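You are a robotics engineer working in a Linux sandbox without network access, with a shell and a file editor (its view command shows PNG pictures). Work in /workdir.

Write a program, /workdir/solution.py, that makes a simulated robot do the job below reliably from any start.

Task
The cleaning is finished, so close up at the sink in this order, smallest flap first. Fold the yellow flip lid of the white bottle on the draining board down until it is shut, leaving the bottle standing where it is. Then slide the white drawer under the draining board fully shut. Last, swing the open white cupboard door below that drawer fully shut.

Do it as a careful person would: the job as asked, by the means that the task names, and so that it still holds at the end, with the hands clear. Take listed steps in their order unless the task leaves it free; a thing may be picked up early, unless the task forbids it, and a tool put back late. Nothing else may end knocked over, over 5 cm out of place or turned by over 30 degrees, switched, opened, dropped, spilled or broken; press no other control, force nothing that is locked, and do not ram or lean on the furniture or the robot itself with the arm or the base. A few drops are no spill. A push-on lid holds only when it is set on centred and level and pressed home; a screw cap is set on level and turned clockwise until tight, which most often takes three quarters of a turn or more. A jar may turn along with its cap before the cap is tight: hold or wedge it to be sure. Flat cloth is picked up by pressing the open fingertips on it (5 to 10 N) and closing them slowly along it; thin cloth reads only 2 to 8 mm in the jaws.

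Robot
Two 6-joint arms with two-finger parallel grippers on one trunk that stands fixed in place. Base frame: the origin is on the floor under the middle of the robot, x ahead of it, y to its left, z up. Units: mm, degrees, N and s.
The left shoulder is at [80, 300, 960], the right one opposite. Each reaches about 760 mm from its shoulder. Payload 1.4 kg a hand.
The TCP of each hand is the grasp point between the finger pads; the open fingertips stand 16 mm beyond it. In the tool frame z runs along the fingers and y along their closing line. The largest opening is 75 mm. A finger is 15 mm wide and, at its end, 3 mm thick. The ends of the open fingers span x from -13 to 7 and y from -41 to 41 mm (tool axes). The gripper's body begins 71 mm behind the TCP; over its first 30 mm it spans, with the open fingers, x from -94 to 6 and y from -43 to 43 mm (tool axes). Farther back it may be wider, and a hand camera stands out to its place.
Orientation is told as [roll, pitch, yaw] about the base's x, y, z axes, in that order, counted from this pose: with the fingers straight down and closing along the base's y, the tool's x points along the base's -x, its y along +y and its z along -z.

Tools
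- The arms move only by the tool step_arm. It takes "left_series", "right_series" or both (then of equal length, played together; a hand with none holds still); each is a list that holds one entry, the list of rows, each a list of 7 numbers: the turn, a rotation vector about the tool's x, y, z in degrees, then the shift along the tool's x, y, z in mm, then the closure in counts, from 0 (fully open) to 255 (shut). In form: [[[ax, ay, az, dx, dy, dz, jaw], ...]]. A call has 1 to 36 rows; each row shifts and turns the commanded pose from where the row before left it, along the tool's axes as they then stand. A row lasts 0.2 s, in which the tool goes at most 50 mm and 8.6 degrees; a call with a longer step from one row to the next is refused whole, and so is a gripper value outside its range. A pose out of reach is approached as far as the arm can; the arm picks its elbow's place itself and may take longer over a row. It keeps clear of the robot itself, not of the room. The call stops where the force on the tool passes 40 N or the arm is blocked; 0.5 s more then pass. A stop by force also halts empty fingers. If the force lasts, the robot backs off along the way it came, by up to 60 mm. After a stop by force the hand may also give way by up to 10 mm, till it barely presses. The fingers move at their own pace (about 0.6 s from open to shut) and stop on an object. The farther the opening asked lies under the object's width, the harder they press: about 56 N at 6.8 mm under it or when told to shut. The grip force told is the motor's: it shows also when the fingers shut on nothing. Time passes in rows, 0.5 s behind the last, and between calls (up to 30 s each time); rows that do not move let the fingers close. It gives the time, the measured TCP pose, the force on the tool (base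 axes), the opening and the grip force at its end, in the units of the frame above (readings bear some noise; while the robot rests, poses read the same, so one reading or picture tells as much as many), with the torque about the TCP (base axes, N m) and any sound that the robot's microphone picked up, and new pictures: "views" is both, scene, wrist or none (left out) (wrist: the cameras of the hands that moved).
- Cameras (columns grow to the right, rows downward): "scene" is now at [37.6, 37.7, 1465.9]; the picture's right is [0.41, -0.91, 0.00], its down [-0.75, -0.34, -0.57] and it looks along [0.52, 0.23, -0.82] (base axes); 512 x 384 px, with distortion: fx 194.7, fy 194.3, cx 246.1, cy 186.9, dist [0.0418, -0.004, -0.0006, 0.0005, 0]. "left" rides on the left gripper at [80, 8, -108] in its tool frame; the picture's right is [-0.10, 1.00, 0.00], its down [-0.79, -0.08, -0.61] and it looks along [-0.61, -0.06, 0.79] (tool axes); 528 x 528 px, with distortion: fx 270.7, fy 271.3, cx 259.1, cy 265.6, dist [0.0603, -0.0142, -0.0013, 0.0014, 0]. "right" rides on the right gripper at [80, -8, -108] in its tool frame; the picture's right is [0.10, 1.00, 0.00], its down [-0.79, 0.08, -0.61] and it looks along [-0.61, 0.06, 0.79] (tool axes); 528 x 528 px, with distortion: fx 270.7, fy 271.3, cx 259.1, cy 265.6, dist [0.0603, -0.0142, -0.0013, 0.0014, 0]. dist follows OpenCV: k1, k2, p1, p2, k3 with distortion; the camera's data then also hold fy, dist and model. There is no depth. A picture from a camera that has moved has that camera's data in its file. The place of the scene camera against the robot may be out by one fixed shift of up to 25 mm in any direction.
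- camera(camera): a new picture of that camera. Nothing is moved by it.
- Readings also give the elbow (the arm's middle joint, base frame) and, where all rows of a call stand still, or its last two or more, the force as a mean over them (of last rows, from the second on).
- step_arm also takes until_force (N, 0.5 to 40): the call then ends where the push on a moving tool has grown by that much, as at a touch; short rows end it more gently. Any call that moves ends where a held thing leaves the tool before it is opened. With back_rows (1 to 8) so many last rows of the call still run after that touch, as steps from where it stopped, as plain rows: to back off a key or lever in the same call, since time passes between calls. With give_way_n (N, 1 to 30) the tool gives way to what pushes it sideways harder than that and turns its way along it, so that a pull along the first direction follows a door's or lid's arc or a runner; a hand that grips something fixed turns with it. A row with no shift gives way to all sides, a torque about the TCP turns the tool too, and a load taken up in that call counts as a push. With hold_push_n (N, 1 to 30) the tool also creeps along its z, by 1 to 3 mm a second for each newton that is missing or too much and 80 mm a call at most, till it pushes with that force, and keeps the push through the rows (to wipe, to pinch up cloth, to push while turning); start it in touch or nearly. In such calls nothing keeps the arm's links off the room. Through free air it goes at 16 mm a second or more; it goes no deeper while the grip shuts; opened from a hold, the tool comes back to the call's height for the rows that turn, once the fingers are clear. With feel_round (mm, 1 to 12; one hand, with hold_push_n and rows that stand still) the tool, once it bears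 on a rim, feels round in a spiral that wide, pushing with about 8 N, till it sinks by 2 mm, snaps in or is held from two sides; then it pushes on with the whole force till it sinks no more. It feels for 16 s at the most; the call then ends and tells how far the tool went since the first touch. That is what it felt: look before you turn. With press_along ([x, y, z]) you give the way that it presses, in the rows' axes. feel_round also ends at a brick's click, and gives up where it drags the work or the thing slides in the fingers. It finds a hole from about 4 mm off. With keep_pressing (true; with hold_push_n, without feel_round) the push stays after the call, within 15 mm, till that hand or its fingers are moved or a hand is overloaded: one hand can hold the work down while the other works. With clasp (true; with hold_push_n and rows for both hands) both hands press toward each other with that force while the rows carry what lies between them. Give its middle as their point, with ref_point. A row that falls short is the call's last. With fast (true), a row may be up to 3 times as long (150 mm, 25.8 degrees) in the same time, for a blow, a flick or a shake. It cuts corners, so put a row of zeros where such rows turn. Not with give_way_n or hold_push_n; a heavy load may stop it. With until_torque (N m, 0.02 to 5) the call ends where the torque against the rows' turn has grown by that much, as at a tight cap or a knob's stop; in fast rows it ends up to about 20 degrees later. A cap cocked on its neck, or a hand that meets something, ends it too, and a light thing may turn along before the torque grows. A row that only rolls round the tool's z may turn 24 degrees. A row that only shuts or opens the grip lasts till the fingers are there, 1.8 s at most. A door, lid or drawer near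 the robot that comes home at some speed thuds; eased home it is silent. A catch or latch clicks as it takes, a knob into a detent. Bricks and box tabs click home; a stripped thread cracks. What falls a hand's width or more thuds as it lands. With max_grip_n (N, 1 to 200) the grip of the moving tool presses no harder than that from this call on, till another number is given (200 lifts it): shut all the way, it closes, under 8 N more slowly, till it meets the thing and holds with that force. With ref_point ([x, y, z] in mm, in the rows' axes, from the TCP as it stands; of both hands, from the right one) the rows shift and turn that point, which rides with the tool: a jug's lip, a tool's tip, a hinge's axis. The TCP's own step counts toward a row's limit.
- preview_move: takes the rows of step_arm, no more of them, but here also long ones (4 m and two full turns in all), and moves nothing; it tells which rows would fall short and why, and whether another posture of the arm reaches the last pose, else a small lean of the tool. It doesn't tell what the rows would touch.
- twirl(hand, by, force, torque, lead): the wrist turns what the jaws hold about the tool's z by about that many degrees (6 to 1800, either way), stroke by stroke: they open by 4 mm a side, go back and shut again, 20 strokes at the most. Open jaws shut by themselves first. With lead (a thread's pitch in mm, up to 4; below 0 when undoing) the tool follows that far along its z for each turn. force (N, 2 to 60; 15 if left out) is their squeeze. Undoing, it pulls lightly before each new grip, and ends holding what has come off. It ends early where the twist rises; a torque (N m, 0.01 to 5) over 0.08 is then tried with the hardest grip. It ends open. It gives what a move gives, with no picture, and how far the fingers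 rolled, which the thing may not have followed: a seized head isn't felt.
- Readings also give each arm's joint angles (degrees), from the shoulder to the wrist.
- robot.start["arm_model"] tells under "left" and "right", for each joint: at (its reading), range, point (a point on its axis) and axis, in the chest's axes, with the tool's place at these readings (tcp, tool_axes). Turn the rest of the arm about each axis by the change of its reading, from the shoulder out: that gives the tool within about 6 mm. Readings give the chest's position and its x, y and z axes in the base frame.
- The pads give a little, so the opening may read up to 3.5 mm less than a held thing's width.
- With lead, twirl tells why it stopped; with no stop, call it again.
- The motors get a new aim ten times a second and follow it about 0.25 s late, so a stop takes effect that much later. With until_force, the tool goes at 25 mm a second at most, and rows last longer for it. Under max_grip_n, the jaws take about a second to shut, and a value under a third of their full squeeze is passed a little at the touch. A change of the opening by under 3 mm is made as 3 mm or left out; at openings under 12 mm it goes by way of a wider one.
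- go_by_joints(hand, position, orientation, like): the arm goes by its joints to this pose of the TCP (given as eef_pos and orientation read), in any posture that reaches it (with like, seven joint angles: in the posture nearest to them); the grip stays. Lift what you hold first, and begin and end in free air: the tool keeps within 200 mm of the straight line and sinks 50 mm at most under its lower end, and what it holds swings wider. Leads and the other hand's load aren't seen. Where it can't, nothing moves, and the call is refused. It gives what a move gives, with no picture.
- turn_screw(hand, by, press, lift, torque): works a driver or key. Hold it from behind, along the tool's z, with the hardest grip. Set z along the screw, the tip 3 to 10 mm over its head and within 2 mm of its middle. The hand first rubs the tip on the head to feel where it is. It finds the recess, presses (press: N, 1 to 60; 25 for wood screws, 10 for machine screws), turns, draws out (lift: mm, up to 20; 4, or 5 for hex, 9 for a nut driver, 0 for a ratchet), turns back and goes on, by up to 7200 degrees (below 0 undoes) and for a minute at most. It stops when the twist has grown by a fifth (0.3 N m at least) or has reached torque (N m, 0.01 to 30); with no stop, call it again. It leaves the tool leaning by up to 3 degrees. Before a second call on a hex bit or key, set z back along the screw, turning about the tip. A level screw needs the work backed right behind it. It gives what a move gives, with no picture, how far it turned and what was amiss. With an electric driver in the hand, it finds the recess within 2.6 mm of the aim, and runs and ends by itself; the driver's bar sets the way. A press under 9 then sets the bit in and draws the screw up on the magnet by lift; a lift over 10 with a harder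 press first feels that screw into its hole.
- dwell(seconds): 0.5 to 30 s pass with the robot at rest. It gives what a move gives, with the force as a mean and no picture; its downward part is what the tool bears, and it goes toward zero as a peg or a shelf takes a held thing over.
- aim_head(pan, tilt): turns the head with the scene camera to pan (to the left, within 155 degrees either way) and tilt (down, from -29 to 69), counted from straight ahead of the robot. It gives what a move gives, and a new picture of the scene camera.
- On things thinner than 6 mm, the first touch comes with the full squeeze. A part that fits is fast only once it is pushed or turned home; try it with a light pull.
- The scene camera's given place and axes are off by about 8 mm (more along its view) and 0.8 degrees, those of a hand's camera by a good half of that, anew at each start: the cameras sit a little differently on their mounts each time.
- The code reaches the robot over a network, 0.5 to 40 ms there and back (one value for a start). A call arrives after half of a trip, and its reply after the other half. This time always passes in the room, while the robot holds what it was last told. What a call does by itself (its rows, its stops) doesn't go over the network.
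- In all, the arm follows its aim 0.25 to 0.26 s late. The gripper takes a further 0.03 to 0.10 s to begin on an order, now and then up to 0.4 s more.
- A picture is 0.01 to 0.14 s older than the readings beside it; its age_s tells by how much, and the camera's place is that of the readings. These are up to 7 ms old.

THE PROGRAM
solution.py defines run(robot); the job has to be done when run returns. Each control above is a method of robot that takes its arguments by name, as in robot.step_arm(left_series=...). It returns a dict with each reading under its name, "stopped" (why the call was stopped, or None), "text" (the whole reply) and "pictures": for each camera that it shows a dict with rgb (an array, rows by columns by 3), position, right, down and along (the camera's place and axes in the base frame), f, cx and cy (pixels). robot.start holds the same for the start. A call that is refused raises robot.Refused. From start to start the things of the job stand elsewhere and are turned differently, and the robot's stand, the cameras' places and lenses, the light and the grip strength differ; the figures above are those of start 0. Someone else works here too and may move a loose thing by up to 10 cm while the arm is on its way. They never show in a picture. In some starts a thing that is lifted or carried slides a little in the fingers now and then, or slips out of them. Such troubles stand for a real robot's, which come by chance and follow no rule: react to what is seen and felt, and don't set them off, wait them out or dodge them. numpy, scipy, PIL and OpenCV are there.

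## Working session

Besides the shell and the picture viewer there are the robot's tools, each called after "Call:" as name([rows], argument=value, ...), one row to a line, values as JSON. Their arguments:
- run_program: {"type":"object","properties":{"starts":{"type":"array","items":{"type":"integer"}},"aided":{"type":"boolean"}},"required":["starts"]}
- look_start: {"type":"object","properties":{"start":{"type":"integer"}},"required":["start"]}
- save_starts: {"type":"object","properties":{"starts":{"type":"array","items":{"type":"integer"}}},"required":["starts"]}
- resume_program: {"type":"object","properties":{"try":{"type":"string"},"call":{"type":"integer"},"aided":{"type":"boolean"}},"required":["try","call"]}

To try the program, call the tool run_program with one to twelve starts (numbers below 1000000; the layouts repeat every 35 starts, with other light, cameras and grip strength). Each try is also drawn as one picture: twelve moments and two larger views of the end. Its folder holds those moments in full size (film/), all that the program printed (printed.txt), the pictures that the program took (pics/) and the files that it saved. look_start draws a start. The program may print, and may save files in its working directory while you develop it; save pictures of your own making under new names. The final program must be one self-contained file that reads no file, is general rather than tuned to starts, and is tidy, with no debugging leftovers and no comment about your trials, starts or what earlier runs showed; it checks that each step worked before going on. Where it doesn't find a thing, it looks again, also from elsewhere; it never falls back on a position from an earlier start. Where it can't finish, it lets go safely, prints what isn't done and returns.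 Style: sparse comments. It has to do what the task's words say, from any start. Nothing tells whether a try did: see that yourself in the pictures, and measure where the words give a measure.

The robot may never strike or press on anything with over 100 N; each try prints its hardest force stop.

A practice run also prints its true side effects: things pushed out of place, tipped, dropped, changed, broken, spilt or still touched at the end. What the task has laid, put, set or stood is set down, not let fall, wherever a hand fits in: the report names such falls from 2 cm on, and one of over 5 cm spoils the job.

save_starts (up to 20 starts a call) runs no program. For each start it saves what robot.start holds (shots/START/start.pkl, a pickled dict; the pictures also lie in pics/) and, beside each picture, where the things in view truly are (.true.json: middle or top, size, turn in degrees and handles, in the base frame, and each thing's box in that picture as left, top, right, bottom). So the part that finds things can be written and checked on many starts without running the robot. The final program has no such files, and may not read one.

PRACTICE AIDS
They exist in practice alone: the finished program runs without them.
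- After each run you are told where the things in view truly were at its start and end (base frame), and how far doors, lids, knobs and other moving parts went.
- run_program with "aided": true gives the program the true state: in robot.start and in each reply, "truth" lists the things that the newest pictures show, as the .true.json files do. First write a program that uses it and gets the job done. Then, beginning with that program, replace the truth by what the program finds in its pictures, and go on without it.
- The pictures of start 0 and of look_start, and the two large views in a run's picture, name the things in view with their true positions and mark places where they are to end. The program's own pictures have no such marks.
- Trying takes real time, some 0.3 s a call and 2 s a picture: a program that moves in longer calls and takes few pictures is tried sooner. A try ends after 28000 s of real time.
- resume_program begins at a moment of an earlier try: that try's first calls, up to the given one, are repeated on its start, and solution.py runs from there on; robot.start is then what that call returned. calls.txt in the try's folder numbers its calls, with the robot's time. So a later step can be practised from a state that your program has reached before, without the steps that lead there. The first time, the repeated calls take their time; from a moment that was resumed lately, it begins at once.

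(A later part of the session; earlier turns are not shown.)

View /workdir/v/m0.png

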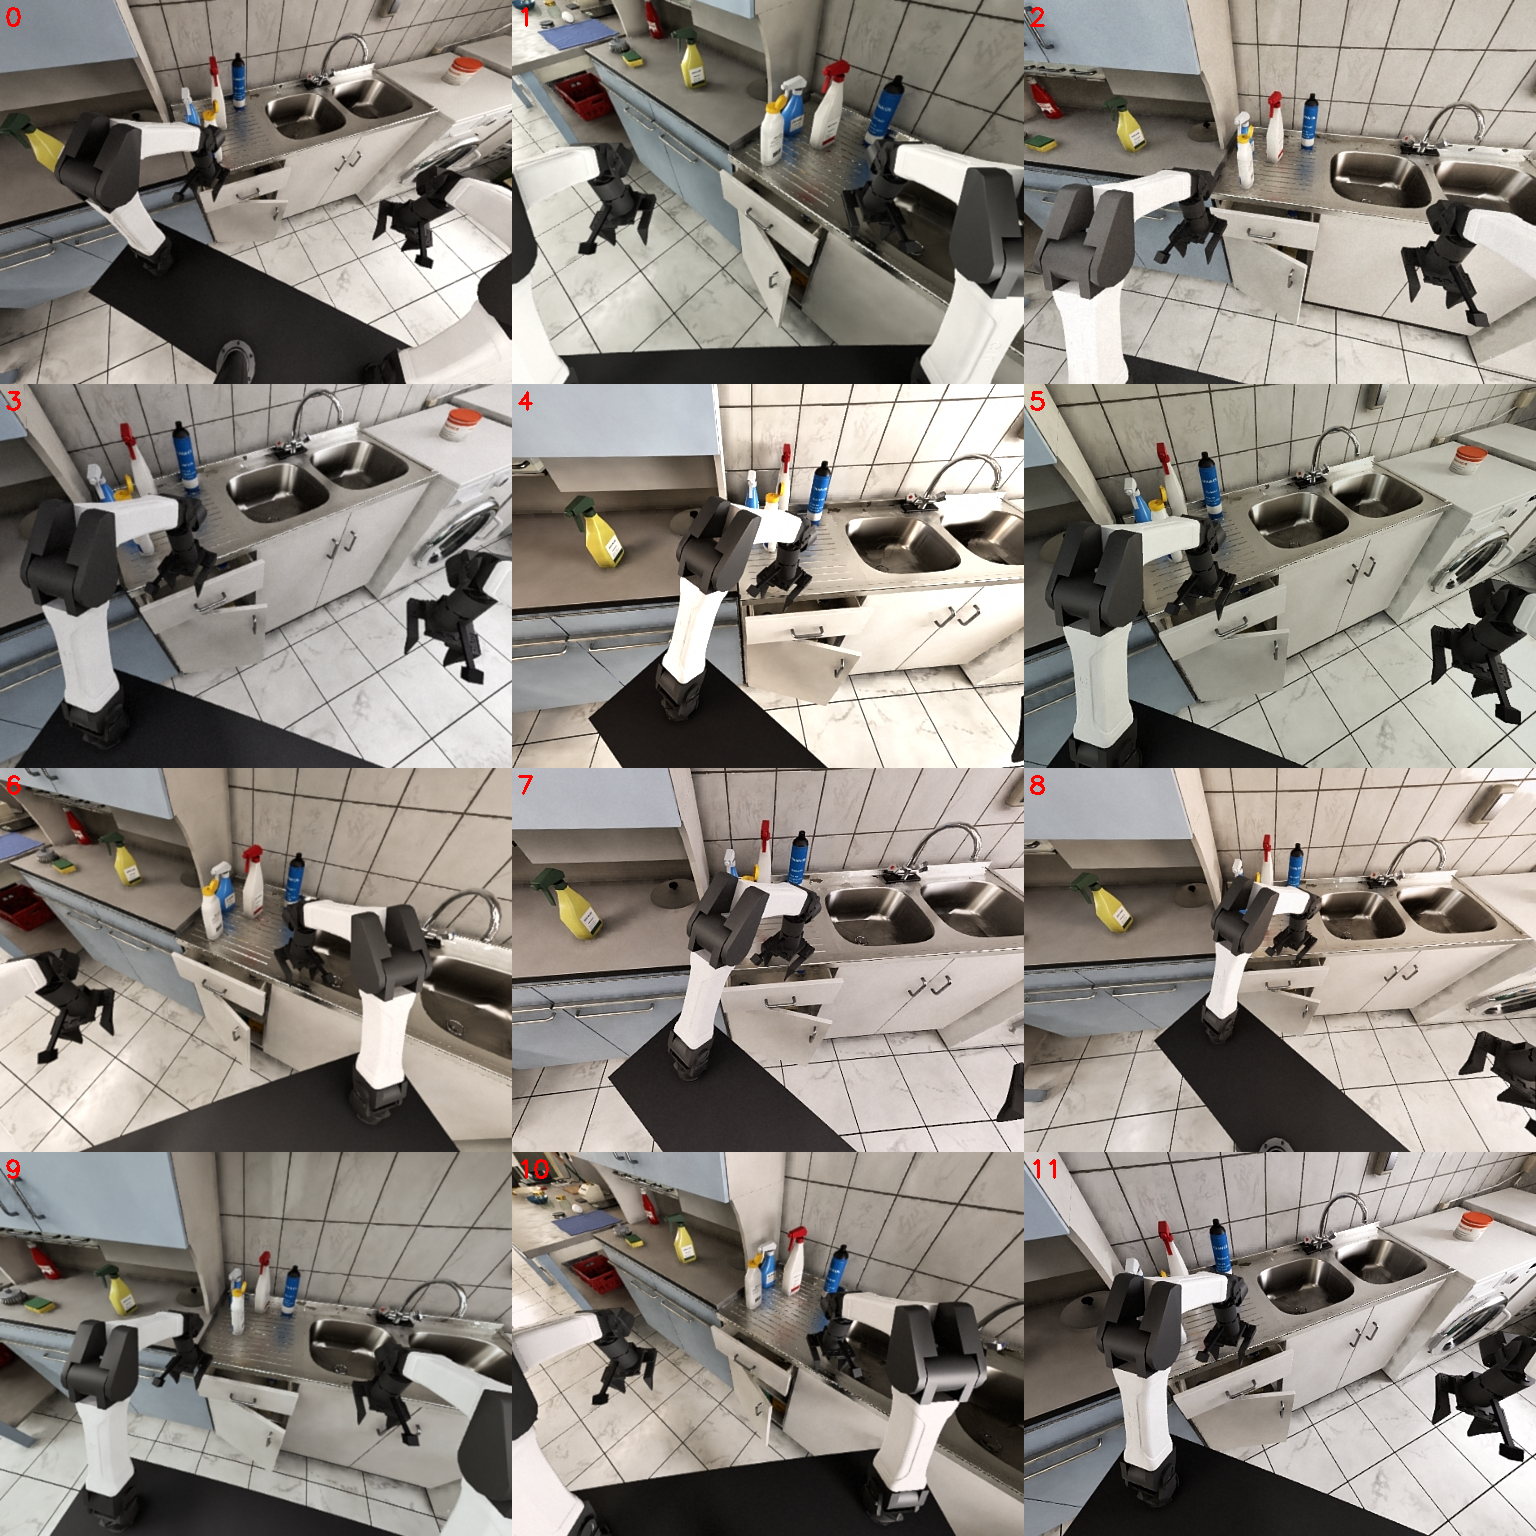

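View /workdir/v/m2.png

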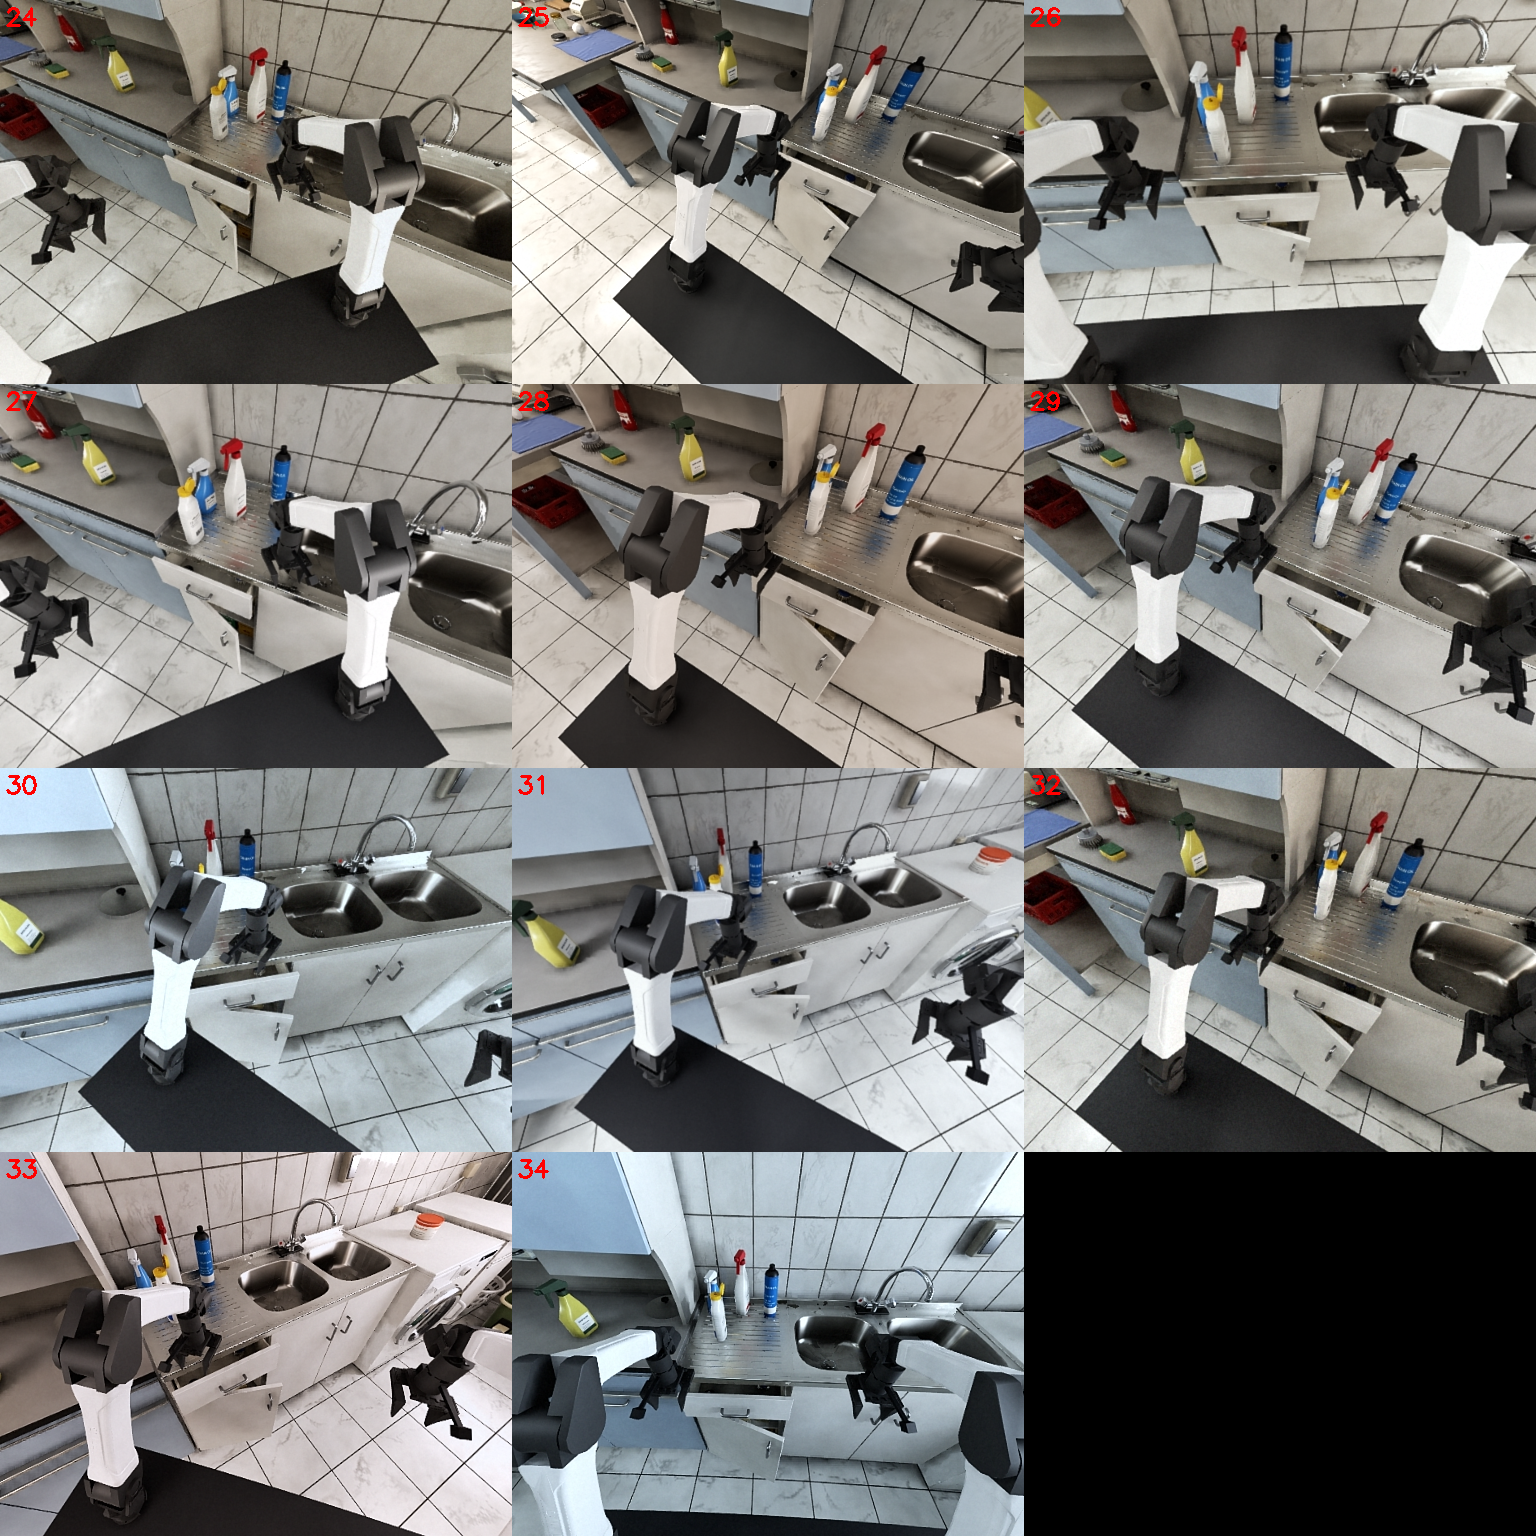

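```bash
cd /workdir; mkdir -p dev; cat > dev/kin.py <<'E'
import numpy as np
from scipy.spatial.transform import Rotation as Rot
R0=np.diag([-1.,1.,-1.])
def unit(v):
    v=np.asarray(v,float); return v/np.linalg.norm(v)
def rot(axis,deg):
    return Rot.from_rotvec(np.asarray(axis,float)*np.radians(deg)).as_matrix()
def rvec(R): return np.degrees(Rot.from_matrix(R).as_rotvec())
def from_rpy(o): return Rot.from_euler('xyz',o,degrees=True).as_matrix()@R0
def to_rpy(R): return Rot.from_matrix(R@R0).as_euler('xyz',degrees=True)
def aim(heading,pitch,roll=0):
    return rot([0,0,1],heading)@rot([0,1,0],pitch-90)@R0@rot([0,0,1],roll)
def rod(a,t):
    K=np.array([[0,-a[2],a[1]],[a[2],0,-a[0]],[-a[1],a[0],0]])
    return np.eye(3)+np.sin(t)*K+(1-np.cos(t))*K@K
class Kin:
    def __init__(s,start,hand):
        m=start['arm_model'][hand]; c=np.array(start['chest position'])
        s.use=[0,1,3,4,5,6]
        s.at=np.array(m['at'])[s.use]; s.rng=np.array(m['range'])[s.use]
        s.pt=np.array(m['point'])[s.use]+c; s.ax=np.array([unit(m['axis'][i]) for i in s.use])
        s.tcp=np.array(m['tcp'])+c; s.R=Rot.from_matrix(np.array(m['tool_axes']).T).as_matrix()
    def fk(s,q):
        R=np.eye(3); t=np.zeros(3); P=[];A=[]
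        for i in range(6):
            P.append(R@s.pt[i]+t); A.append(R@s.ax[i])
            r=rod(s.ax[i],np.radians(q[i]-s.at[i]))
            t=t+R@(s.pt[i]-r@s.pt[i]); R=R@r
        return R@s.tcp+t,R@s.R,np.array(P),np.array(A)
    def ik(s,p,R,q=None):
        q=np.array(s.at if q is None else q,float)
        for it in range(60):
            pp,RR,P,A=s.fk(q)
            e=np.r_[p-pp,np.radians(rvec(R@RR.T))*200]
            if np.linalg.norm(e)<0.3: return q
            J=np.vstack([np.cross(A,pp-P).T,A.T*200])
            d=np.degrees(np.linalg.solve(J.T@J+25*np.eye(6),J.T@e))
            d*=min(1,20/np.abs(d).max())
            q=np.clip(q+d,s.rng[:,0],s.rng[:,1])
        return None
E
cat > dev/truth.py <<'E'
import pickle,json,numpy as np
def load(s):
    d=pickle.load(open(f'/workdir/shots/{s}/start.pkl','rb'))
    T={}
    for c in ['scene','left','right']:
        for t in json.load(open(f'/workdir/shots/{s}/pics/000_{c}.true.json'))['things']:
            T.setdefault(t['name'],t)
    return d,T
def frame(T):
    a=T['sink drawer']['axis']; yaw=np.degrees(np.arctan2(-a[1],-a[0]))
    c,s=np.cos(np.radians(yaw)),np.sin(np.radians(yaw))
    R=np.array([[c,-s,0],[s,c,0],[0,0,1]]); o=np.array(T['sink left door']['pivot'])*[1,1,0]
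    return yaw,R,o
E
cat > dev/reach.py <<'E'
from kin import *; from truth import *
for s in range(35):
    d,T=load(s); yaw,R,o=frame(T)
    cap=np.array(T['cream cleaner flip lid']['pivot'])+R@[0,20,0]
    out=f"{s:2d} yaw {yaw:4.0f} robot in sink {np.round(R.T@-o)[:2]} cap {np.round(R.T@(cap-o))[:2]} "
    for h in ['left','right']:
        k=Kin(d,h); v=cap-k.pt[0]; hd=np.degrees(np.arctan2(v[1],v[0]))
        out+=f"| {h[0]} r {np.hypot(*v[:2]):.0f} rel {hd-yaw:4.0f} "
        q0=[0,50,60,-20,90,0]
        for pitch in [0,20]:
            ok=[x for x in range(-40,111,10) if all(k.ik(cap+R@dd,aim(yaw+x,pitch),q0) is not None for dd in [[0,-40,45],[0,15,10]])]
            out+=f"p{pitch}:{(min(ok),max(ok)) if ok else None} "
    print(out)
E
cd dev; time python3 reach.py
```

```text
 0 yaw   45 robot in sink [-529.  -13.] cap [  91. -112.] | l r 454 rel  -36 p0:(-40, 20) p20:(-40, 20) | r r 805 rel   11 p0:None p20:None 
 1 yaw  -45 robot in sink [-479. -563.] cap [  79. -113.] | l r 754 rel   15 p0:None p20:None | r r 690 rel   64 p0:(30, 100) p20:None 
 2 yaw   -0 robot in sink [-679. -363.] cap [  77. -113.] | l r 698 rel   -4 p0:(-40, 20) p20:None | r r 887 rel   38 p0:None p20:None 
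 3 yaw   45 robot in sink [-579.  -63.] cap [141. -77.] | l r 500 rel  -22 p0:(-40, 40) p20:(-40, 30) | r r 922 rel   15 p0:None p20:None 
 4 yaw   45 robot in sink [-529.  -13.] cap [ 241. -112.] | l r 582 rel  -28 p0:(-40, 40) p20:(-40, 10) | r r 952 rel    9 p0:None p20:None 
 5 yaw   45 robot in sink [-579.  -63.] cap [ 209. -113.] | l r 577 rel  -22 p0:(-40, 40) p20:(-40, 20) | r r 980 rel   12 p0:None p20:None 
 6 yaw  -45 robot in sink [-479. -563.] cap [  89. -113.] | l r 763 rel   15 p0:None p20:None | r r 695 rel   63 p0:(30, 100) p20:None 
 7 yaw   45 robot in sink [-529. -113.] cap [ 179. -114.] | l r 484 rel  -21 p0:(-40, 40) p20:(-40, 30) | r r 913 rel   16 p0:None p20:None 
 8 yaw   45 robot in sink [-529. -163.] cap [ 174. -113.] | l r 464 rel  -15 p0:(-40, 40) p20:(-40, 40) | r r 924 rel   19 p0:None p20:None 
 9 yaw   -0 robot in sink [-529. -313.] cap [ 200. -113.] | l r 677 rel   -9 p0:(-40, 30) p20:None | r r 835 rel   37 p0:None p20:None 
10 yaw  -45 robot in sink [-479. -563.] cap [141. -78.] | l r 823 rel   16 p0:None p20:None | r r 750 rel   61 p0:None p20:None 
11 yaw   45 robot in sink [-529. -113.] cap [141. -69.] | l r 434 rel  -17 p0:(-40, 40) p20:(-40, 40) | r r 892 rel   20 p0:None p20:None 
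12 yaw   -0 robot in sink [-679. -363.] cap [ 104. -113.] | l r 725 rel   -4 p0:(-20, 10) p20:None | r r 909 rel   37 p0:None p20:None 
13 yaw   -0 robot in sink [-529. -213.] cap [ 173. -113.] | l r 673 rel  -17 p0:(-40, 20) p20:None | r r 757 rel   32 p0:None p20:None 
14 yaw   45 robot in sink [-529. -113.] cap [141. -78.] | l r 436 rel  -18 p0:(-40, 40) p20:(-40, 40) | r r 888 rel   19 p0:None p20:None 
15 yaw   -0 robot in sink [-579. -263.] cap [  96. -113.] | l r 633 rel  -14 p0:(-40, 40) p20:(-40, 10) | r r 762 rel   36 p0:None p20:None 
16 yaw   45 robot in sink [-579.  -63.] cap [ 168. -113.] | l r 540 rel  -24 p0:(-40, 40) p20:(-40, 20) | r r 940 rel   13 p0:None p20:None 
17 yaw   -0 robot in sink [-579. -263.] cap [ 141. -146.] | l r 685 rel  -16 p0:(-40, 10) p20:None | r r 780 rel   32 p0:None p20:None 
18 yaw   45 robot in sink [-529.  -13.] cap [ 208. -113.] | l r 553 rel  -29 p0:(-40, 30) p20:(-40, 10) | r r 920 rel   10 p0:None p20:None 
19 yaw  -45 robot in sink [-479. -563.] cap [  82. -113.] | l r 757 rel   15 p0:None p20:None | r r 692 rel   64 p0:(30, 100) p20:None 
20 yaw   -0 robot in sink [-529. -313.] cap [ 141. -155.] | l r 626 rel  -13 p0:(-40, 40) p20:(-40, 10) | r r 763 rel   37 p0:None p20:None 
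21 yaw   45 robot in sink [-579.  -63.] cap [ 221. -113.] | l r 588 rel  -22 p0:(-40, 40) p20:(-40, 10) | r r 991 rel   12 p0:None p20:None 
22 yaw   45 robot in sink [-529.  -13.] cap [ 183. -112.] | l r 531 rel  -30 p0:(-40, 30) p20:(-40, 20) | r r 895 rel   10 p0:None p20:None 
23 yaw   -0 robot in sink [-579. -163.] cap [ 141. -149.] | l r 719 rel  -23 p0:(-30, -20) p20:None | r r 731 rel   25 p0:(10, 40) p20:None 
24 yaw  -45 robot in sink [-530. -613.] cap [ 140. -158.] | l r 863 rel   13 p0:None p20:None | r r 750 rel   56 p0:None p20:None 
25 yaw   -0 robot in sink [-679. -363.] cap [  94. -113.] | l r 715 rel   -4 p0:(-30, 10) p20:None | r r 900 rel   38 p0:None p20:None 
26 yaw   -0 robot in sink [-529. -213.] cap [  84. -113.] | l r 588 rel  -20 p0:(-40, 40) p20:(-40, 20) | r r 683 rel   36 p0:(0, 80) p20:None 
27 yaw  -45 robot in sink [-479. -563.] cap [  76. -112.] | l r 751 rel   15 p0:None p20:None | r r 689 rel   64 p0:(30, 100) p20:None 
28 yaw   -0 robot in sink [-579. -363.] cap [ 170. -113.] | l r 691 rel   -4 p0:(-40, 30) p20:None | r r 882 rel   39 p0:None p20:None 
29 yaw   -0 robot in sink [-529. -313.] cap [ 141. -160.] | l r 627 rel  -14 p0:(-40, 40) p20:(-40, 10) | r r 760 rel   37 p0:None p20:None 
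30 yaw   45 robot in sink [-529. -163.] cap [ 181. -113.] | l r 471 rel  -15 p0:(-40, 40) p20:(-40, 40) | r r 931 rel   19 p0:None p20:None 
31 yaw   45 robot in sink [-529.  -13.] cap [ 238. -113.] | l r 579 rel  -28 p0:(-40, 40) p20:(-40, 10) | r r 949 rel    9 p0:None p20:None 
32 yaw   -0 robot in sink [-529. -313.] cap [ 216. -113.] | l r 692 rel   -8 p0:(-40, 20) p20:None | r r 848 rel   36 p0:None p20:None 
33 yaw   45 robot in sink [-529.  -13.] cap [ 238. -113.] | l r 579 rel  -28 p0:(-40, 40) p20:(-40, 10) | r r 949 rel    9 p0:None p20:None 
34 yaw   -0 robot in sink [-529. -313.] cap [ 216. -113.] | l r 692 rel   -8 p0:(-40, 20) p20:None | r r 848 rel   36 p0:None p20:None 
real	0m19.758s
user	0m19.641s
sys	0m0.131s
```

```bash
cd /workdir; cat > dev/lib.py <<'E'
import numpy as np, sys
sys.path.insert(0,'/workdir/dev')
from kin import *
np.set_printoptions(precision=1,suppress=True,linewidth=200)
class Arm:
    def __init__(s,robot,hand,start=None):
        s.robot=robot; s.hand=hand; s.kin=Kin(start or robot.start,hand) if 'arm_model' in (start or robot.start) else None
        s.read(robot.start); s.cp=s.p.copy(); s.cR=s.R.copy(); s.jaw=0
    def read(s,r):
        h=s.hand; s.r=r
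        s.p=np.array(r[h+'_eef_pos']); s.R=from_rpy(r[h+'_orientation']); s.f=np.array(r[h+'_contact_force'])
        s.q=np.array(r[h+'_joint angles'])[[0,1,3,4,5,6]]
    def rows(s,poses,step=40,turn=7):
        rows=[]; p,R=s.cp,s.cR
        for p1,R1 in poses:
            rv=rvec(R.T@R1); n=int(max(1,np.ceil(np.linalg.norm(p1-p)/step),np.ceil(np.linalg.norm(rv)/turn)))
            d=(p1-p)/n
            for i in range(n):
                rows.append([*(rv/n),*(R.T@d),s.jaw]); R=R@rot(rv/n,1)
            p,R=p1,R1
        return [[float(x) for x in r] for r in rows]
    def go(s,poses,step=40,turn=7,still=0,**kw):
        rows=s.rows(poses,step,turn)+[[0,0,0,0,0,0,s.jaw]]*still
        for i in range(0,len(rows),36):
            k=dict(kw)
            if i+36<len(rows): k.pop('views',None)
            r=s.robot.step_arm(**{s.hand+'_series':[rows[i:i+36]]},**k); s.read(r)
            if r['stopped']: print('STOP',r['stopped']); break
        s.cp,s.cR=np.array(poses[-1][0],float),poses[-1][1]
        print(f"t {r['t']:.1f} cmd",s.cp,'err',s.p-s.cp,'rot',rvec(s.R@s.cR.T),'f',s.f,'q',s.q)
        return r
    def joints(s,q1,**kw):
        q0=s.kin.ik(s.cp,s.cR,s.q); n=int(np.abs(q1-q0).max()/4)+1
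        return s.go([s.kin.fk(q0+(q1-q0)*(i+1)/n)[:2] for i in range(n)],**kw)
def things(r):
    t=r.get('truth')
    if isinstance(t,dict): t=t['things']
    return {x['name']:x for x in t or []}
E
cat > solution.py <<'E'
import sys
sys.path.insert(0,'/workdir/dev')
from lib import *
def run(robot):
    T=things(robot.start)
    a=Arm(robot,'left')
    cap=np.array(T['cream cleaner flip lid']['pivot'])+[0,20,0]
    r=a.go([(np.array([300,300,950.]),a.cR)])
    print(r['text']); print(r.keys())
    R=aim(-15,0)
    a.jaw=255
    r=a.joints(a.kin.ik(cap-R[:,2]*170+[0,0,20],R,[0,20,100,-30,90,0]),views='both')
    r=a.go([(a.cp,a.cR)],still=3)
    r=a.go([(a.cp,a.cR)],still=3)
    r=a.go([(cap-R[:,2]*70+[0,0,20],R)],views='both')
    r=a.go([(cap-R[:,2]*50+[0,0,20],aim(-15,20))],views='both')
    R=aim(-5,0)
    r=a.go([(cap+[-60,-50,35],R)])
    r=a.go([(cap+[-8,-50,35],R)],views='both')
    for y,z in [(-35,35),(-25,35),(-15,35),(-5,32),(3,26),(8,18),(8,10),(8,4),(8,-2),(8,-8),(8,-14)]:
        r=a.go([(cap+[-8,y,z],R)],step=4,still=2,views='wrist')
        T=things(r); print([ (T[n]['centre'],T[n].get('now'),T[n].get('tilt')) for n in T if 'cream' in n], [l for l in r['text'].split('\n') if 'sound' in l or 'hear' in l])
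    r=a.go([(cap+[-8,8,30],R),(cap+[-70,0,30],R)],views='both')
    print(r['text'])
E
```

```text
(no output)
```

Call:
run_program(starts=[26], aided=true)

```text
start 26: the program ran to its end; ended at 31 s after 20 calls; force stops 0; side effects: none; picture: runs/004_start26/film.png
truly, at the start (base frame, mm): cream cleaner flip lid middle [613.0, 73.0, 1085.0], turned to 100.0 degrees (shut 0.0, open 150.0); sink drawer middle [630.0, 13.0, 734.0], slid to 60.0 (shut 0.0, open 334.0); sink left door middle [468.0, 21.0, 390.0], turned to 20.0 degrees (shut 0.0, open 95.0); cream cleaner middle [613.0, 100.0, 962.0], turned -180.0 degrees; dish brush middle [695.0, -88.0, 724.0], turned -180.0 degrees; dresser right drawer middle [695.0, 509.0, 750.0], slid to 0.0 (shut 0.0, open 322.0); glass cleaner trigger middle [742.0, 156.0, 1016.0], turned to -0.0 degrees (shut 0.0, open 22.0); glass cleaner middle [772.0, 151.0, 961.0], turned -100.0 degrees; sink middle door middle [537.0, -393.0, 467.0], turned to 0.0 degrees (shut 0.0, open 95.0)
truly, at the end (base frame, mm): cream cleaner flip lid middle [613.0, 100.0, 1071.0], turned to 5.0 degrees (shut 0.0, open 150.0); sink drawer middle [630.0, 13.0, 734.0], slid to 60.0 (shut 0.0, open 334.0); sink left door middle [468.0, 21.0, 390.0], turned to 20.0 degrees (shut 0.0, open 95.0); cream cleaner middle [613.0, 100.0, 962.0], turned 180.0 degrees; glass cleaner trigger middle [742.0, 156.0, 1016.0], turned to -0.0 degrees (shut 0.0, open 22.0); bike cleaner trigger middle [762.0, 31.0, 1096.0], turned to -0.0 degrees (shut 0.0, open 22.0); glass cleaner middle [772.0, 151.0, 961.0], turned -100.0 degrees; bike cleaner middle [792.0, 26.0, 1001.0], turned -100.0 degrees; dish brush middle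 [695.0, -88.0, 724.0], turned -180.0 degrees; chain oil button middle [910.0, -105.0, 1095.0], slid to -0.0 (shut 0.0, open 4.0); chain oil middle [910.0, -105.0, 970.0], turned -100.0 degrees; sink middle door middle [537.0, -393.0, 467.0], turned to 0.0 degrees (shut 0.0, open 95.0)
truly, parts that move: cream cleaner flip lid turns from 0 (shut) to 150 (open) degrees: 100 at the start, 4.5 to 100 on the way, 5 at the end; sink drawer slides from 0 (shut) to 334 (open) mm: 60 at the start, 60 to 60 on the way, 60 at the end; sink left door turns from 0 (shut) to 95 (open) degrees: 20 at the start, 20 to 20 on the way, 20 at the end; dresser right drawer slides from 0 (shut) to 322 (open) mm: 0 at the start, 0 to 0 on the way, 0 at the end; glass cleaner trigger turns from 0 (shut) to 22 (open) degrees: -0 at the start, -0 to -0 on the way, -0 at the end; sink middle door turns from 0 (shut) to 95 (open) degrees: 0 at the start, 0 to 0 on the way, 0 at the end; bike cleaner trigger turns from 0 (shut) to 22 (open) degrees: -0 at the start, -0 to -0 on the way, -0 at the end; chain oil button slides from 0 (shut) to 4 (open) mm: -0 at the start, -0 to -0 on the way, -0 at the end
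 [0.4 0.7 0.1] f [ 3.7 -2.   0.7] q [ 27.   20.1  99.2 -28.6 112.1   0. ]
[([613.0, 95.0, 1080.0], 32.6, None), ([613.0, 100.0, 962.0], None, 0)] []
t 21.8 cmd [ 605.  103. 1092.] err [ 1.  -2.5 -4.6] rot [0.4 0.7 0.2] f [ 3.4 -2.6  0.1] q [ 26.   19.7 101.2 -30.1 111.1   0. ]
[([613.0, 99.0, 1073.0], 11.6, None), ([613.0, 100.0, 962.0], None, 0)] []
t 23.3 cmd [ 605.  108. 1084.] err [ 1.3 -4.9  0.9] rot [-0.1 -0.3 -0.1] f [ 3.8 -2.   0.7] q [ 25.6  19.6 102.8 -32.8 110.5   0. ]
[([613.0, 100.0, 1071.0], 4.9, None), ([613.0, 100.0, 962.0], None, 0)] []
t 24.6 cmd [ 605.  108. 1076.] err [ 1.  -4.4  8.8] rot [-0.5 -1.1 -0.3] f [ 2.5 -1.2  2. ] q [ 25.5  19.6 103.8 -34.6 110.2   0. ]
[([613.0, 100.0, 1071.0], 4.8, None), ([613.0, 100.0, 962.0], None, 0)] []
t 25.9 cmd [ 605.  108. 1070.] err [ 0.5 -3.9 14.6] rot [-0.9 -1.9 -0.3] f [ 2.6 -2.1  2.7] q [ 25.5  19.7 104.6 -36.4 110.2   0. ]
[([613.0, 100.0, 1071.0], 4.8, None), ([613.0, 100.0, 962.0], None, 0)] []
t 27.2 cmd [ 605.  108. 1064.] err [-0.3 -3.7 20.6] rot [-1.2 -2.5 -0.2] f [ 0.9 -1.9  3.4] q [ 25.5  19.7 105.3 -37.9 110.2   0. ]
[([613.0, 100.0, 1071.0], 4.7, None), ([613.0, 100.0, 962.0], None, 0)] []
t 28.6 cmd [ 605.  108. 1058.] err [-0.1 -3.6 26.4] rot [-1.5 -3.3 -0.2] f [ 0.4 -0.8  2.7] q [ 25.4  19.9 105.9 -39.5 110.2   0. ]
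[([613.0, 100.0, 1071.0], 4.6, None), ([613.0, 100.0, 962.0], None, 0)] []
t 29.9 cmd [ 605.  108. 1052.] err [-0.1 -3.6 32.3] rot [-1.9 -4.2 -0.2] f [-0.8 -0.1  3.7] q [ 25.5  20.1 106.5 -41.3 110.2   0. ]
[([613.0, 100.0, 1071.0], 4.5, None), ([613.0, 100.0, 962.0], None, 0)] []
t 31.2 cmd [ 543.  100. 1096.] err [ 3.3 -3.7 -2.1] rot [ 0.1  0.4 -0.2] f [ 5.7 -2.5  1.1] q [ 30.5   8.6 114.  -32.2 115.3   0.1]
t: 31.2
left_eef_pos: [546.3, 96.3, 1093.9]
left_orientation: [13.2, -89.6, -18.4]
left_contact_force: [5.7, -2.5, 1.1]
left_torque: [0.03, 0.05, -0.08]
left_width: 0.0
left_gripper_force: 41.8
left_joint angles: [30.5, 8.6, 0.0, 114.0, -32.2, 115.3, 0.1]
left_elbow: [111.2, 269.9, 1220.9]
right_eef_pos: [398.6, -303.2, 884.5]
right_orientation: [-0.3, -0.4, 0.0]
right_contact_force: [-0.1, 0.4, 0.3]
right_torque: [-0.03, 0.01, 0.02]
right_width: 75.0
right_gripper_force: 0.0
right_joint angles: [-0.3, 26.8, 0.0, 93.3, 59.6, 90.3, -0.3]
right_elbow: [198.9, -301.0, 1196.0]
left joints allow a turn about the tool's z of: [110.0, -110.0]
chest position: [-0.0, -0.1, 960.0]
chest axes: [[1.0, 0.0, 0.0], [0.0, 1.0, 0.0], [0.0, 0.0, 1.0]]
head pan, tilt: [-2.0, 54.6]
```

```bash
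cd /workdir/runs/004_start26; ls . pics film | head -90 | tr '\n' ' '; head -c 5500 printed.txt; cat calls.txt | cut -c1-150 | head -8
```

```text
.: calls.txt film film.png pics printed.txt solution.py  film: 00_0s.png 01_7s.png 02_7s.png 03_11s.png 04_12s.png 05_14s.png 06_14s.png 07_20s.png 08_26s.png 09_31s.png 10_31s.png 11_31s.png  pics: 000_left.json 000_left.png 000_right.json 000_right.png 000_scene.json 000_scene.png 002_left.json 002_left.png 002_scene.json 002_scene.png 005_left.json 005_left.png 005_scene.json 005_scene.png 006_left.json 006_left.png 006_scene.json 006_scene.png 008_left.json 008_left.png 008_scene.json 008_scene.png 009_left.json 009_left.png 010_left.json 010_left.png 011_left.json 011_left.png 012_left.json 012_left.png 014_left.json 014_left.png 015_left.json 015_left.png 016_left.json 016_left.png 017_left.json 017_left.png 019_left.json 019_left.png 020_left.json 020_left.png 021_left.json 021_left.png 022_left.json 022_left.png 022_scene.json 022_scene.png t 1.1 cmd [300. 300. 950.] err [ 1.6 -0.9 -1.8] rot [-0.  -0.2 -0.1] f [4.3 0.7 0.8] q [  0.5   3.1 108.6  68.   90.4   0. ]
t: 1.1
left_eef_pos: [301.6, 299.1, 948.2]
left_orientation: [0.4, -0.3, -0.5]
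left_contact_force: [4.3, 0.7, 0.8]
left_torque: [0.0, -0.03, -0.05]
left_width: 75.0
left_gripper_force: 0.2
left_joint angles: [0.5, 3.1, 0.0, 108.6, 68.0, 90.4, 0.0]
left_elbow: [94.1, 299.9, 1223.9]
right_eef_pos: [398.6, -303.2, 884.5]
right_orientation: [-0.3, -0.4, 0.0]
right_contact_force: [-0.2, -0.7, 0.1]
right_torque: [-0.01, 0.0, -0.01]
right_width: 75.0
right_gripper_force: 0.0
right_joint angles: [-0.3, 26.8, 0.0, 93.3, 59.6, 90.3, -0.3]
right_elbow: [198.9, -301.0, 1196.0]
left joints allow a turn about the tool's z of: [120.0, -120.0]
chest position: [-0.0, -0.1, 960.0]
chest axes: [[1.0, 0.0, 0.0], [0.0, 1.0, 0.0], [0.0, 0.0, 1.0]]
head pan, tilt: [-2.0, 54.6]
dict_keys(['stopped', 'text', 't', 'left_eef_pos', 'left_orientation', 'left_contact_force', 'left_torque', 'left_width', 'left_gripper_force', 'left_joint angles', 'left_elbow', 'right_eef_pos', 'right_orientation', 'right_contact_force', 'right_torque', 'right_width', 'right_gripper_force', 'right_joint angles', 'right_elbow', "left joints allow a turn about the tool's z of", 'chest position', 'chest axes', 'head pan, tilt', 'truth', 'pictures'])
t 6.9 cmd [ 448.8  144.  1085.9] err [ 2.1 -0.9 -1.4] rot [ 0.3  0.6 -0.2] f [ 3.4 -1.   0.3] q [ 26.2 -16.6 139.2 -32.  101.1   0. ]
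t 8.2 cmd [ 448.8  144.  1085.9] err [ 2.  -1.  -1.5] rot [ 0.3  0.6 -0.1] f [ 3.7 -1.2  0.8] q [ 26.2 -16.6 139.3 -31.9 101.1   0. ]
t 9.5 cmd [ 448.8  144.  1085.9] err [ 2.  -1.  -1.5] rot [ 0.3  0.6 -0.1] f [ 3.4 -0.7  0.7] q [ 26.2 -16.6 139.3 -31.9 101.1   0. ]
t 10.6 cmd [ 545.4  118.1 1086. ] err [-2.8 -0.  -0.6] rot [ 0.1  0.3 -0. ] f [-6.3  2.6 -1.9] q [ 23.4   4.8 120.4 -34.9  98.3   0. ]
t 11.7 cmd [ 564.7  112.9 1086. ] err [-3.1 -0.   2.6] rot [ 0.3 -0.6  0. ] f [-5.5  1.5 -4.1] q [22.5 11.5 94.2  4.  97.2  2.2]
t 13.1 cmd [ 553.   50. 1101.] err [-1.6  0.3  7.2] rot [-0.5 -0.4 -0.2] f [0.1 0.5 2.1] q [ 35.8  14.  105.  -29.4 120.6   0.2]
t 14.0 cmd [ 605.   50. 1101.] err [-4.6  0.2  5.9] rot [-0.5 -0.6  0.2] f [-5.3  1.4 -1.1] q [ 32.2  22.7  93.7 -27.1 117.4   0.1]
t 15.7 cmd [ 605.   65. 1101.] err [ 0.  -2.3 -2.7] rot [0.1 0.3 0.3] f [ 3.1 -2.8  0.7] q [ 30.5  22.7  94.8 -27.2 115.8   0.1]
[([613.0, 73.0, 1085.0], 100.0, None), ([613.0, 100.0, 962.0], None, 0)] []
t 17.2 cmd [ 605.   75. 1101.] err [ 1.1 -4.8 -4.3] rot [ 0.2  0.5 -0.1] f [ 3.6 -2.8  0. ] q [ 29.5  22.   96.  -27.5 114.4   0.1]
[([613.0, 77.0, 1086.0], 87.0, None), ([613.0, 100.0, 962.0], None, 0)] []
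t 18.7 cmd [ 605.   85. 1101.] err [ 1.5 -3.6 -4.5] rot [0.2 0.5 0.1] f [ 3.2 -2.8  0.3] q [ 28.2  20.9  97.5 -27.9 113.2   0. ]
[([613.0, 87.0, 1085.0], 58.6, None), ([613.0, 100.0, 962.0], None, 0)] []
t 20.3 cmd [ 605.   95. 1098.] err [ 1.2 -2.8 -4.9] rot [0.4 0.7 0.1] f [ 3.7 -2.   0.7] q [ 27.   20.1  99.2 -28.6 112.1   0. ]
[([613.0, 95.0, 1080.0], 32.6, None), ([613.0, 100.0, 962.0], None, 0)] []
t 21.8 cmd [ 605.  103. 1092.] err [ 1.  -2.5 -4.6] rot [0.4 0.7 0.2] f [ 3.4 -2.6  0.1] q [ 26.   19.7 101.2 -30.1 111.1   0. ]
[([613.0, 99.0, 1073.0], 11.6, None), ([613.0, 100.0, 962.0], None, 0)] []
t 23.3 cmd [ 605.  108. 1084.] err [ 1.3 -4.9  0.9] rot [-0.1 -0.3 -0.1] f [ 3.8 -2.   0.7] q [ 25.6  19.6 102.8 -32.8 110.5   0. ]
[([613.0, 100.0, 1071.0], 4.9, None), ([613.0, 100.0, 962.0], None, 0)] []
t 24.6 cmd [ 605.  108. 1076.] err [ 1.  -4.4  8.8] rot [-0.5 -1.1 -0.3] f [ 2.5 -1.2  2. ] q [ 25.5  19.6 103.8 -34.6 110.2   0. ]
[([613.0, 100.0, 1071.0], 4.8, None), ([613.0, 100.0, 962.0], None, 0)] []
t 25.9 cmd [ 605.  108. 1070.] err [ 0.5 -3.9 14.6] rot [-0.9 -1.9 -0.3] f [ 2.6 -2.1  2.7] q [ 25.5  19.7 104.6 -36.4 110.2   0. ]
[([613.0, 100.0, 1071.0], 4.8, None), ([613.0, 100.0, 962.0], None, 0)] []
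t 27.2 cmd [ 605.  108. 1064.] err [-0.3 -3.7 20.6] rot [-1.2 -2.5 -0.2] f [ 0.9 -1.9  3.4] q [ 25.5  19.7 105.3 -37.9 110.2   0. ]
[([613.0, 100.0, 1071.0], 4.7, None), ([613.0, 100.0, 962.0], None, 0)] []
t 28.6 cmd [ 605.  108. 1058.] err [-0.1 -3.6 26.4] rot [-1.5 -3.3 -0.2] f [ 0.4 -0.8  2.7] q [ 25.4  19.9 105.9 -39.5 110.2   0. ]
[([613.0, 100.0, 1071.0], 4.6, None), ([613.0, 100.0, 962.0], None, 0)] []
t 29.9 cmd [ 605.  108. 1052.] err [-0.1 -3.6 32.3] rot [-1.9 -4.2 -0.2] f [-0.8 -0.1  3.7] q [ 25.5  20.1 106.5 -41.3 110.2   0. ]
[([613.0, 100.0, 1071.0], 4.5, None), ([613.0, 100.0, 962.0], None, 0)] []
t 31.2 cmd [ 543.  100. 1096.] err [ 3.3 -3.7 -2.1] rot [ 0.1  0.4 -0.2] f [ 5.7 -2.5  1.1] q [ 30.5   8.6 114.  -32.2 115.3   0.1]
t: 31.2
left_eef_pos: [546.3, 96.3, 1093.9]
left_orientation: [13.2, -89.6, -18.4]
left_contact_force: [5.7, -2.5, 1.1]
left_torque: [0.03, 0.05, -0.08]
left_width: 0.0
left_gripper_force: 41.8
left_joint angles: [30.5, 8.6, 0.0, 114.0, -32.2, 115.3, 0.1]
left_elbow: [111.2, 269.9, 1220.9]
right_eef_pos: [398.6, -303.2, 884.5]
right_orientation: [-0.3, -0.4, 0.0]
right_contact_force: [-0.1, 0.4, 0.3]
right_torque: [-0.03, 0.01, 0.02]
right_width: 75.0
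right_gripper_force: 0.0
right_joint angles: [-0.3, 26.8, 0.0, 93.3, 59.6, 90.3, -0.3]
right_elbow: [198.9, -301.0, 1196.0]
left joints allow a turn about the tool's z of: [110.0, -110.0]
chest position: [-0.0, -0.1, 960.0]
chest axes: [[1.0, 0.0, 0.0], [0.0, 1.0, 0.0], [0.0, 0.0, 1.0]]
head pan, tilt: [-2.0, 54.6]
1 1.1 s step_arm
2 6.9 s step_arm
3 8.2 s step_arm
4 9.5 s step_arm
5 10.6 s step_arm
6 11.7 s step_arm
7 13.1 s step_arm
8 14.0 s step_arm
```

View /workdir/runs/004_start26/film.png

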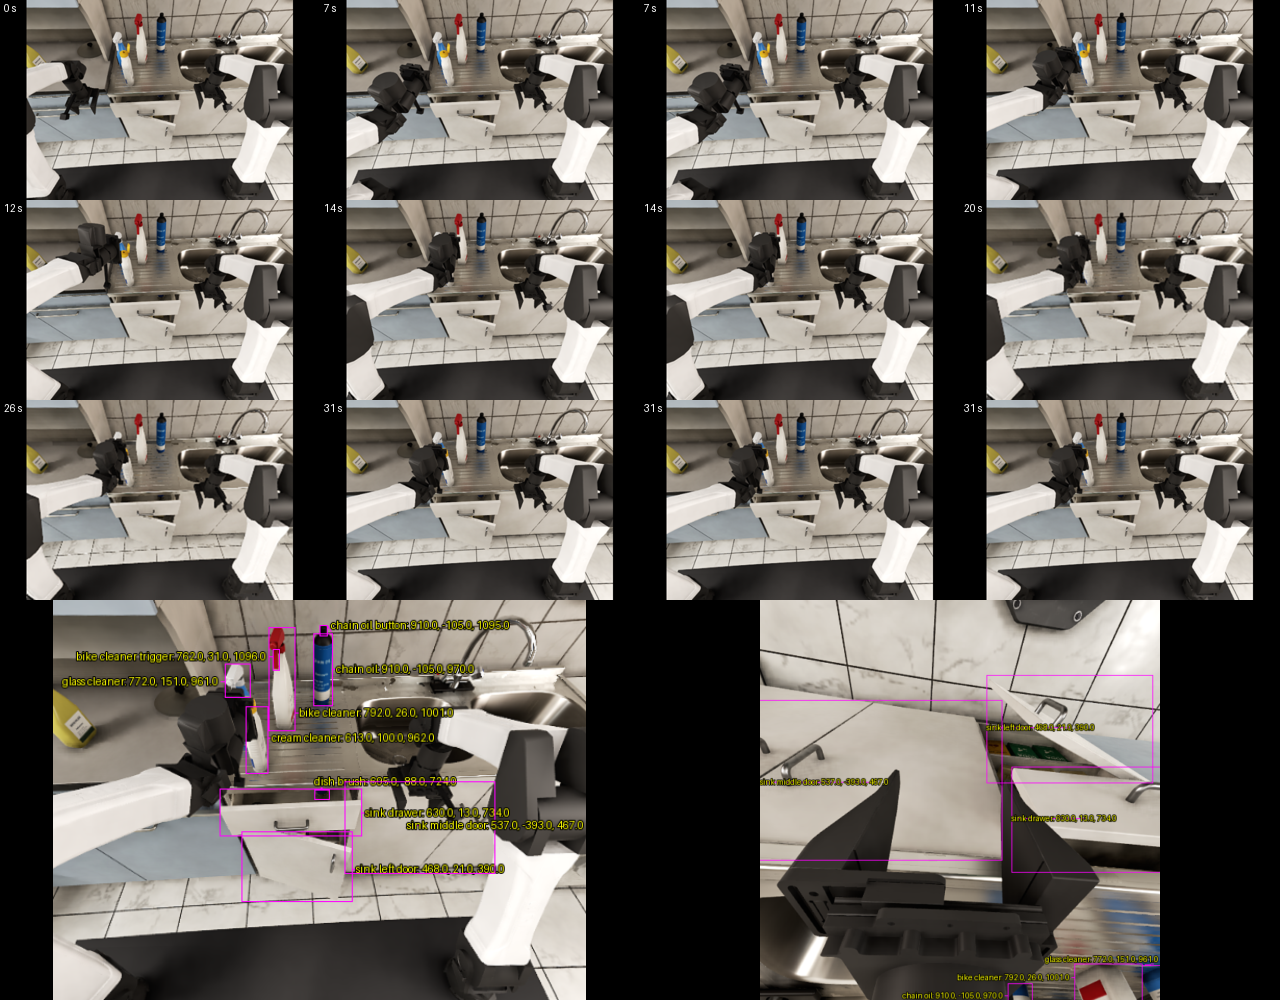

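```bash
cd /workdir; cat > dev/mont.py <<'E'
import cv2,sys,numpy as np
# usage: mont.py out cols scale files...
out,cols,sc=sys.argv[1],int(sys.argv[2]),float(sys.argv[3])
ims=[]
for f in sys.argv[4:]:
    im=cv2.imread(f)
    if f.endswith('left.png') or f.endswith('right.png'): im=im[::-1,::-1]
    im=cv2.resize(im,None,fx=sc,fy=sc,interpolation=cv2.INTER_CUBIC if sc>1 else cv2.INTER_AREA)
    cv2.putText(im,'/'.join(f.split('/')[-3::2])[-32:],(3,14),0,0.45,(0,0,255),1); ims.append(im)
H=max(i.shape[0] for i in ims);W=max(i.shape[1] for i in ims)
ims=[cv2.copyMakeBorder(i,0,H-i.shape[0],0,W-i.shape[1],0) for i in ims]
while len(ims)%cols: ims.append(ims[0]*0)
cv2.imwrite(out,np.vstack([np.hstack(ims[i:i+cols]) for i in range(0,len(ims),cols)]))
E
P=runs/004_start26/pics; python3 dev/mont.py v/a.png 3 1 $P/002_left.png $P/005_left.png $P/006_left.png $P/008_left.png $P/012_left.png $P/022_left.png
```

```text
(no output)
```

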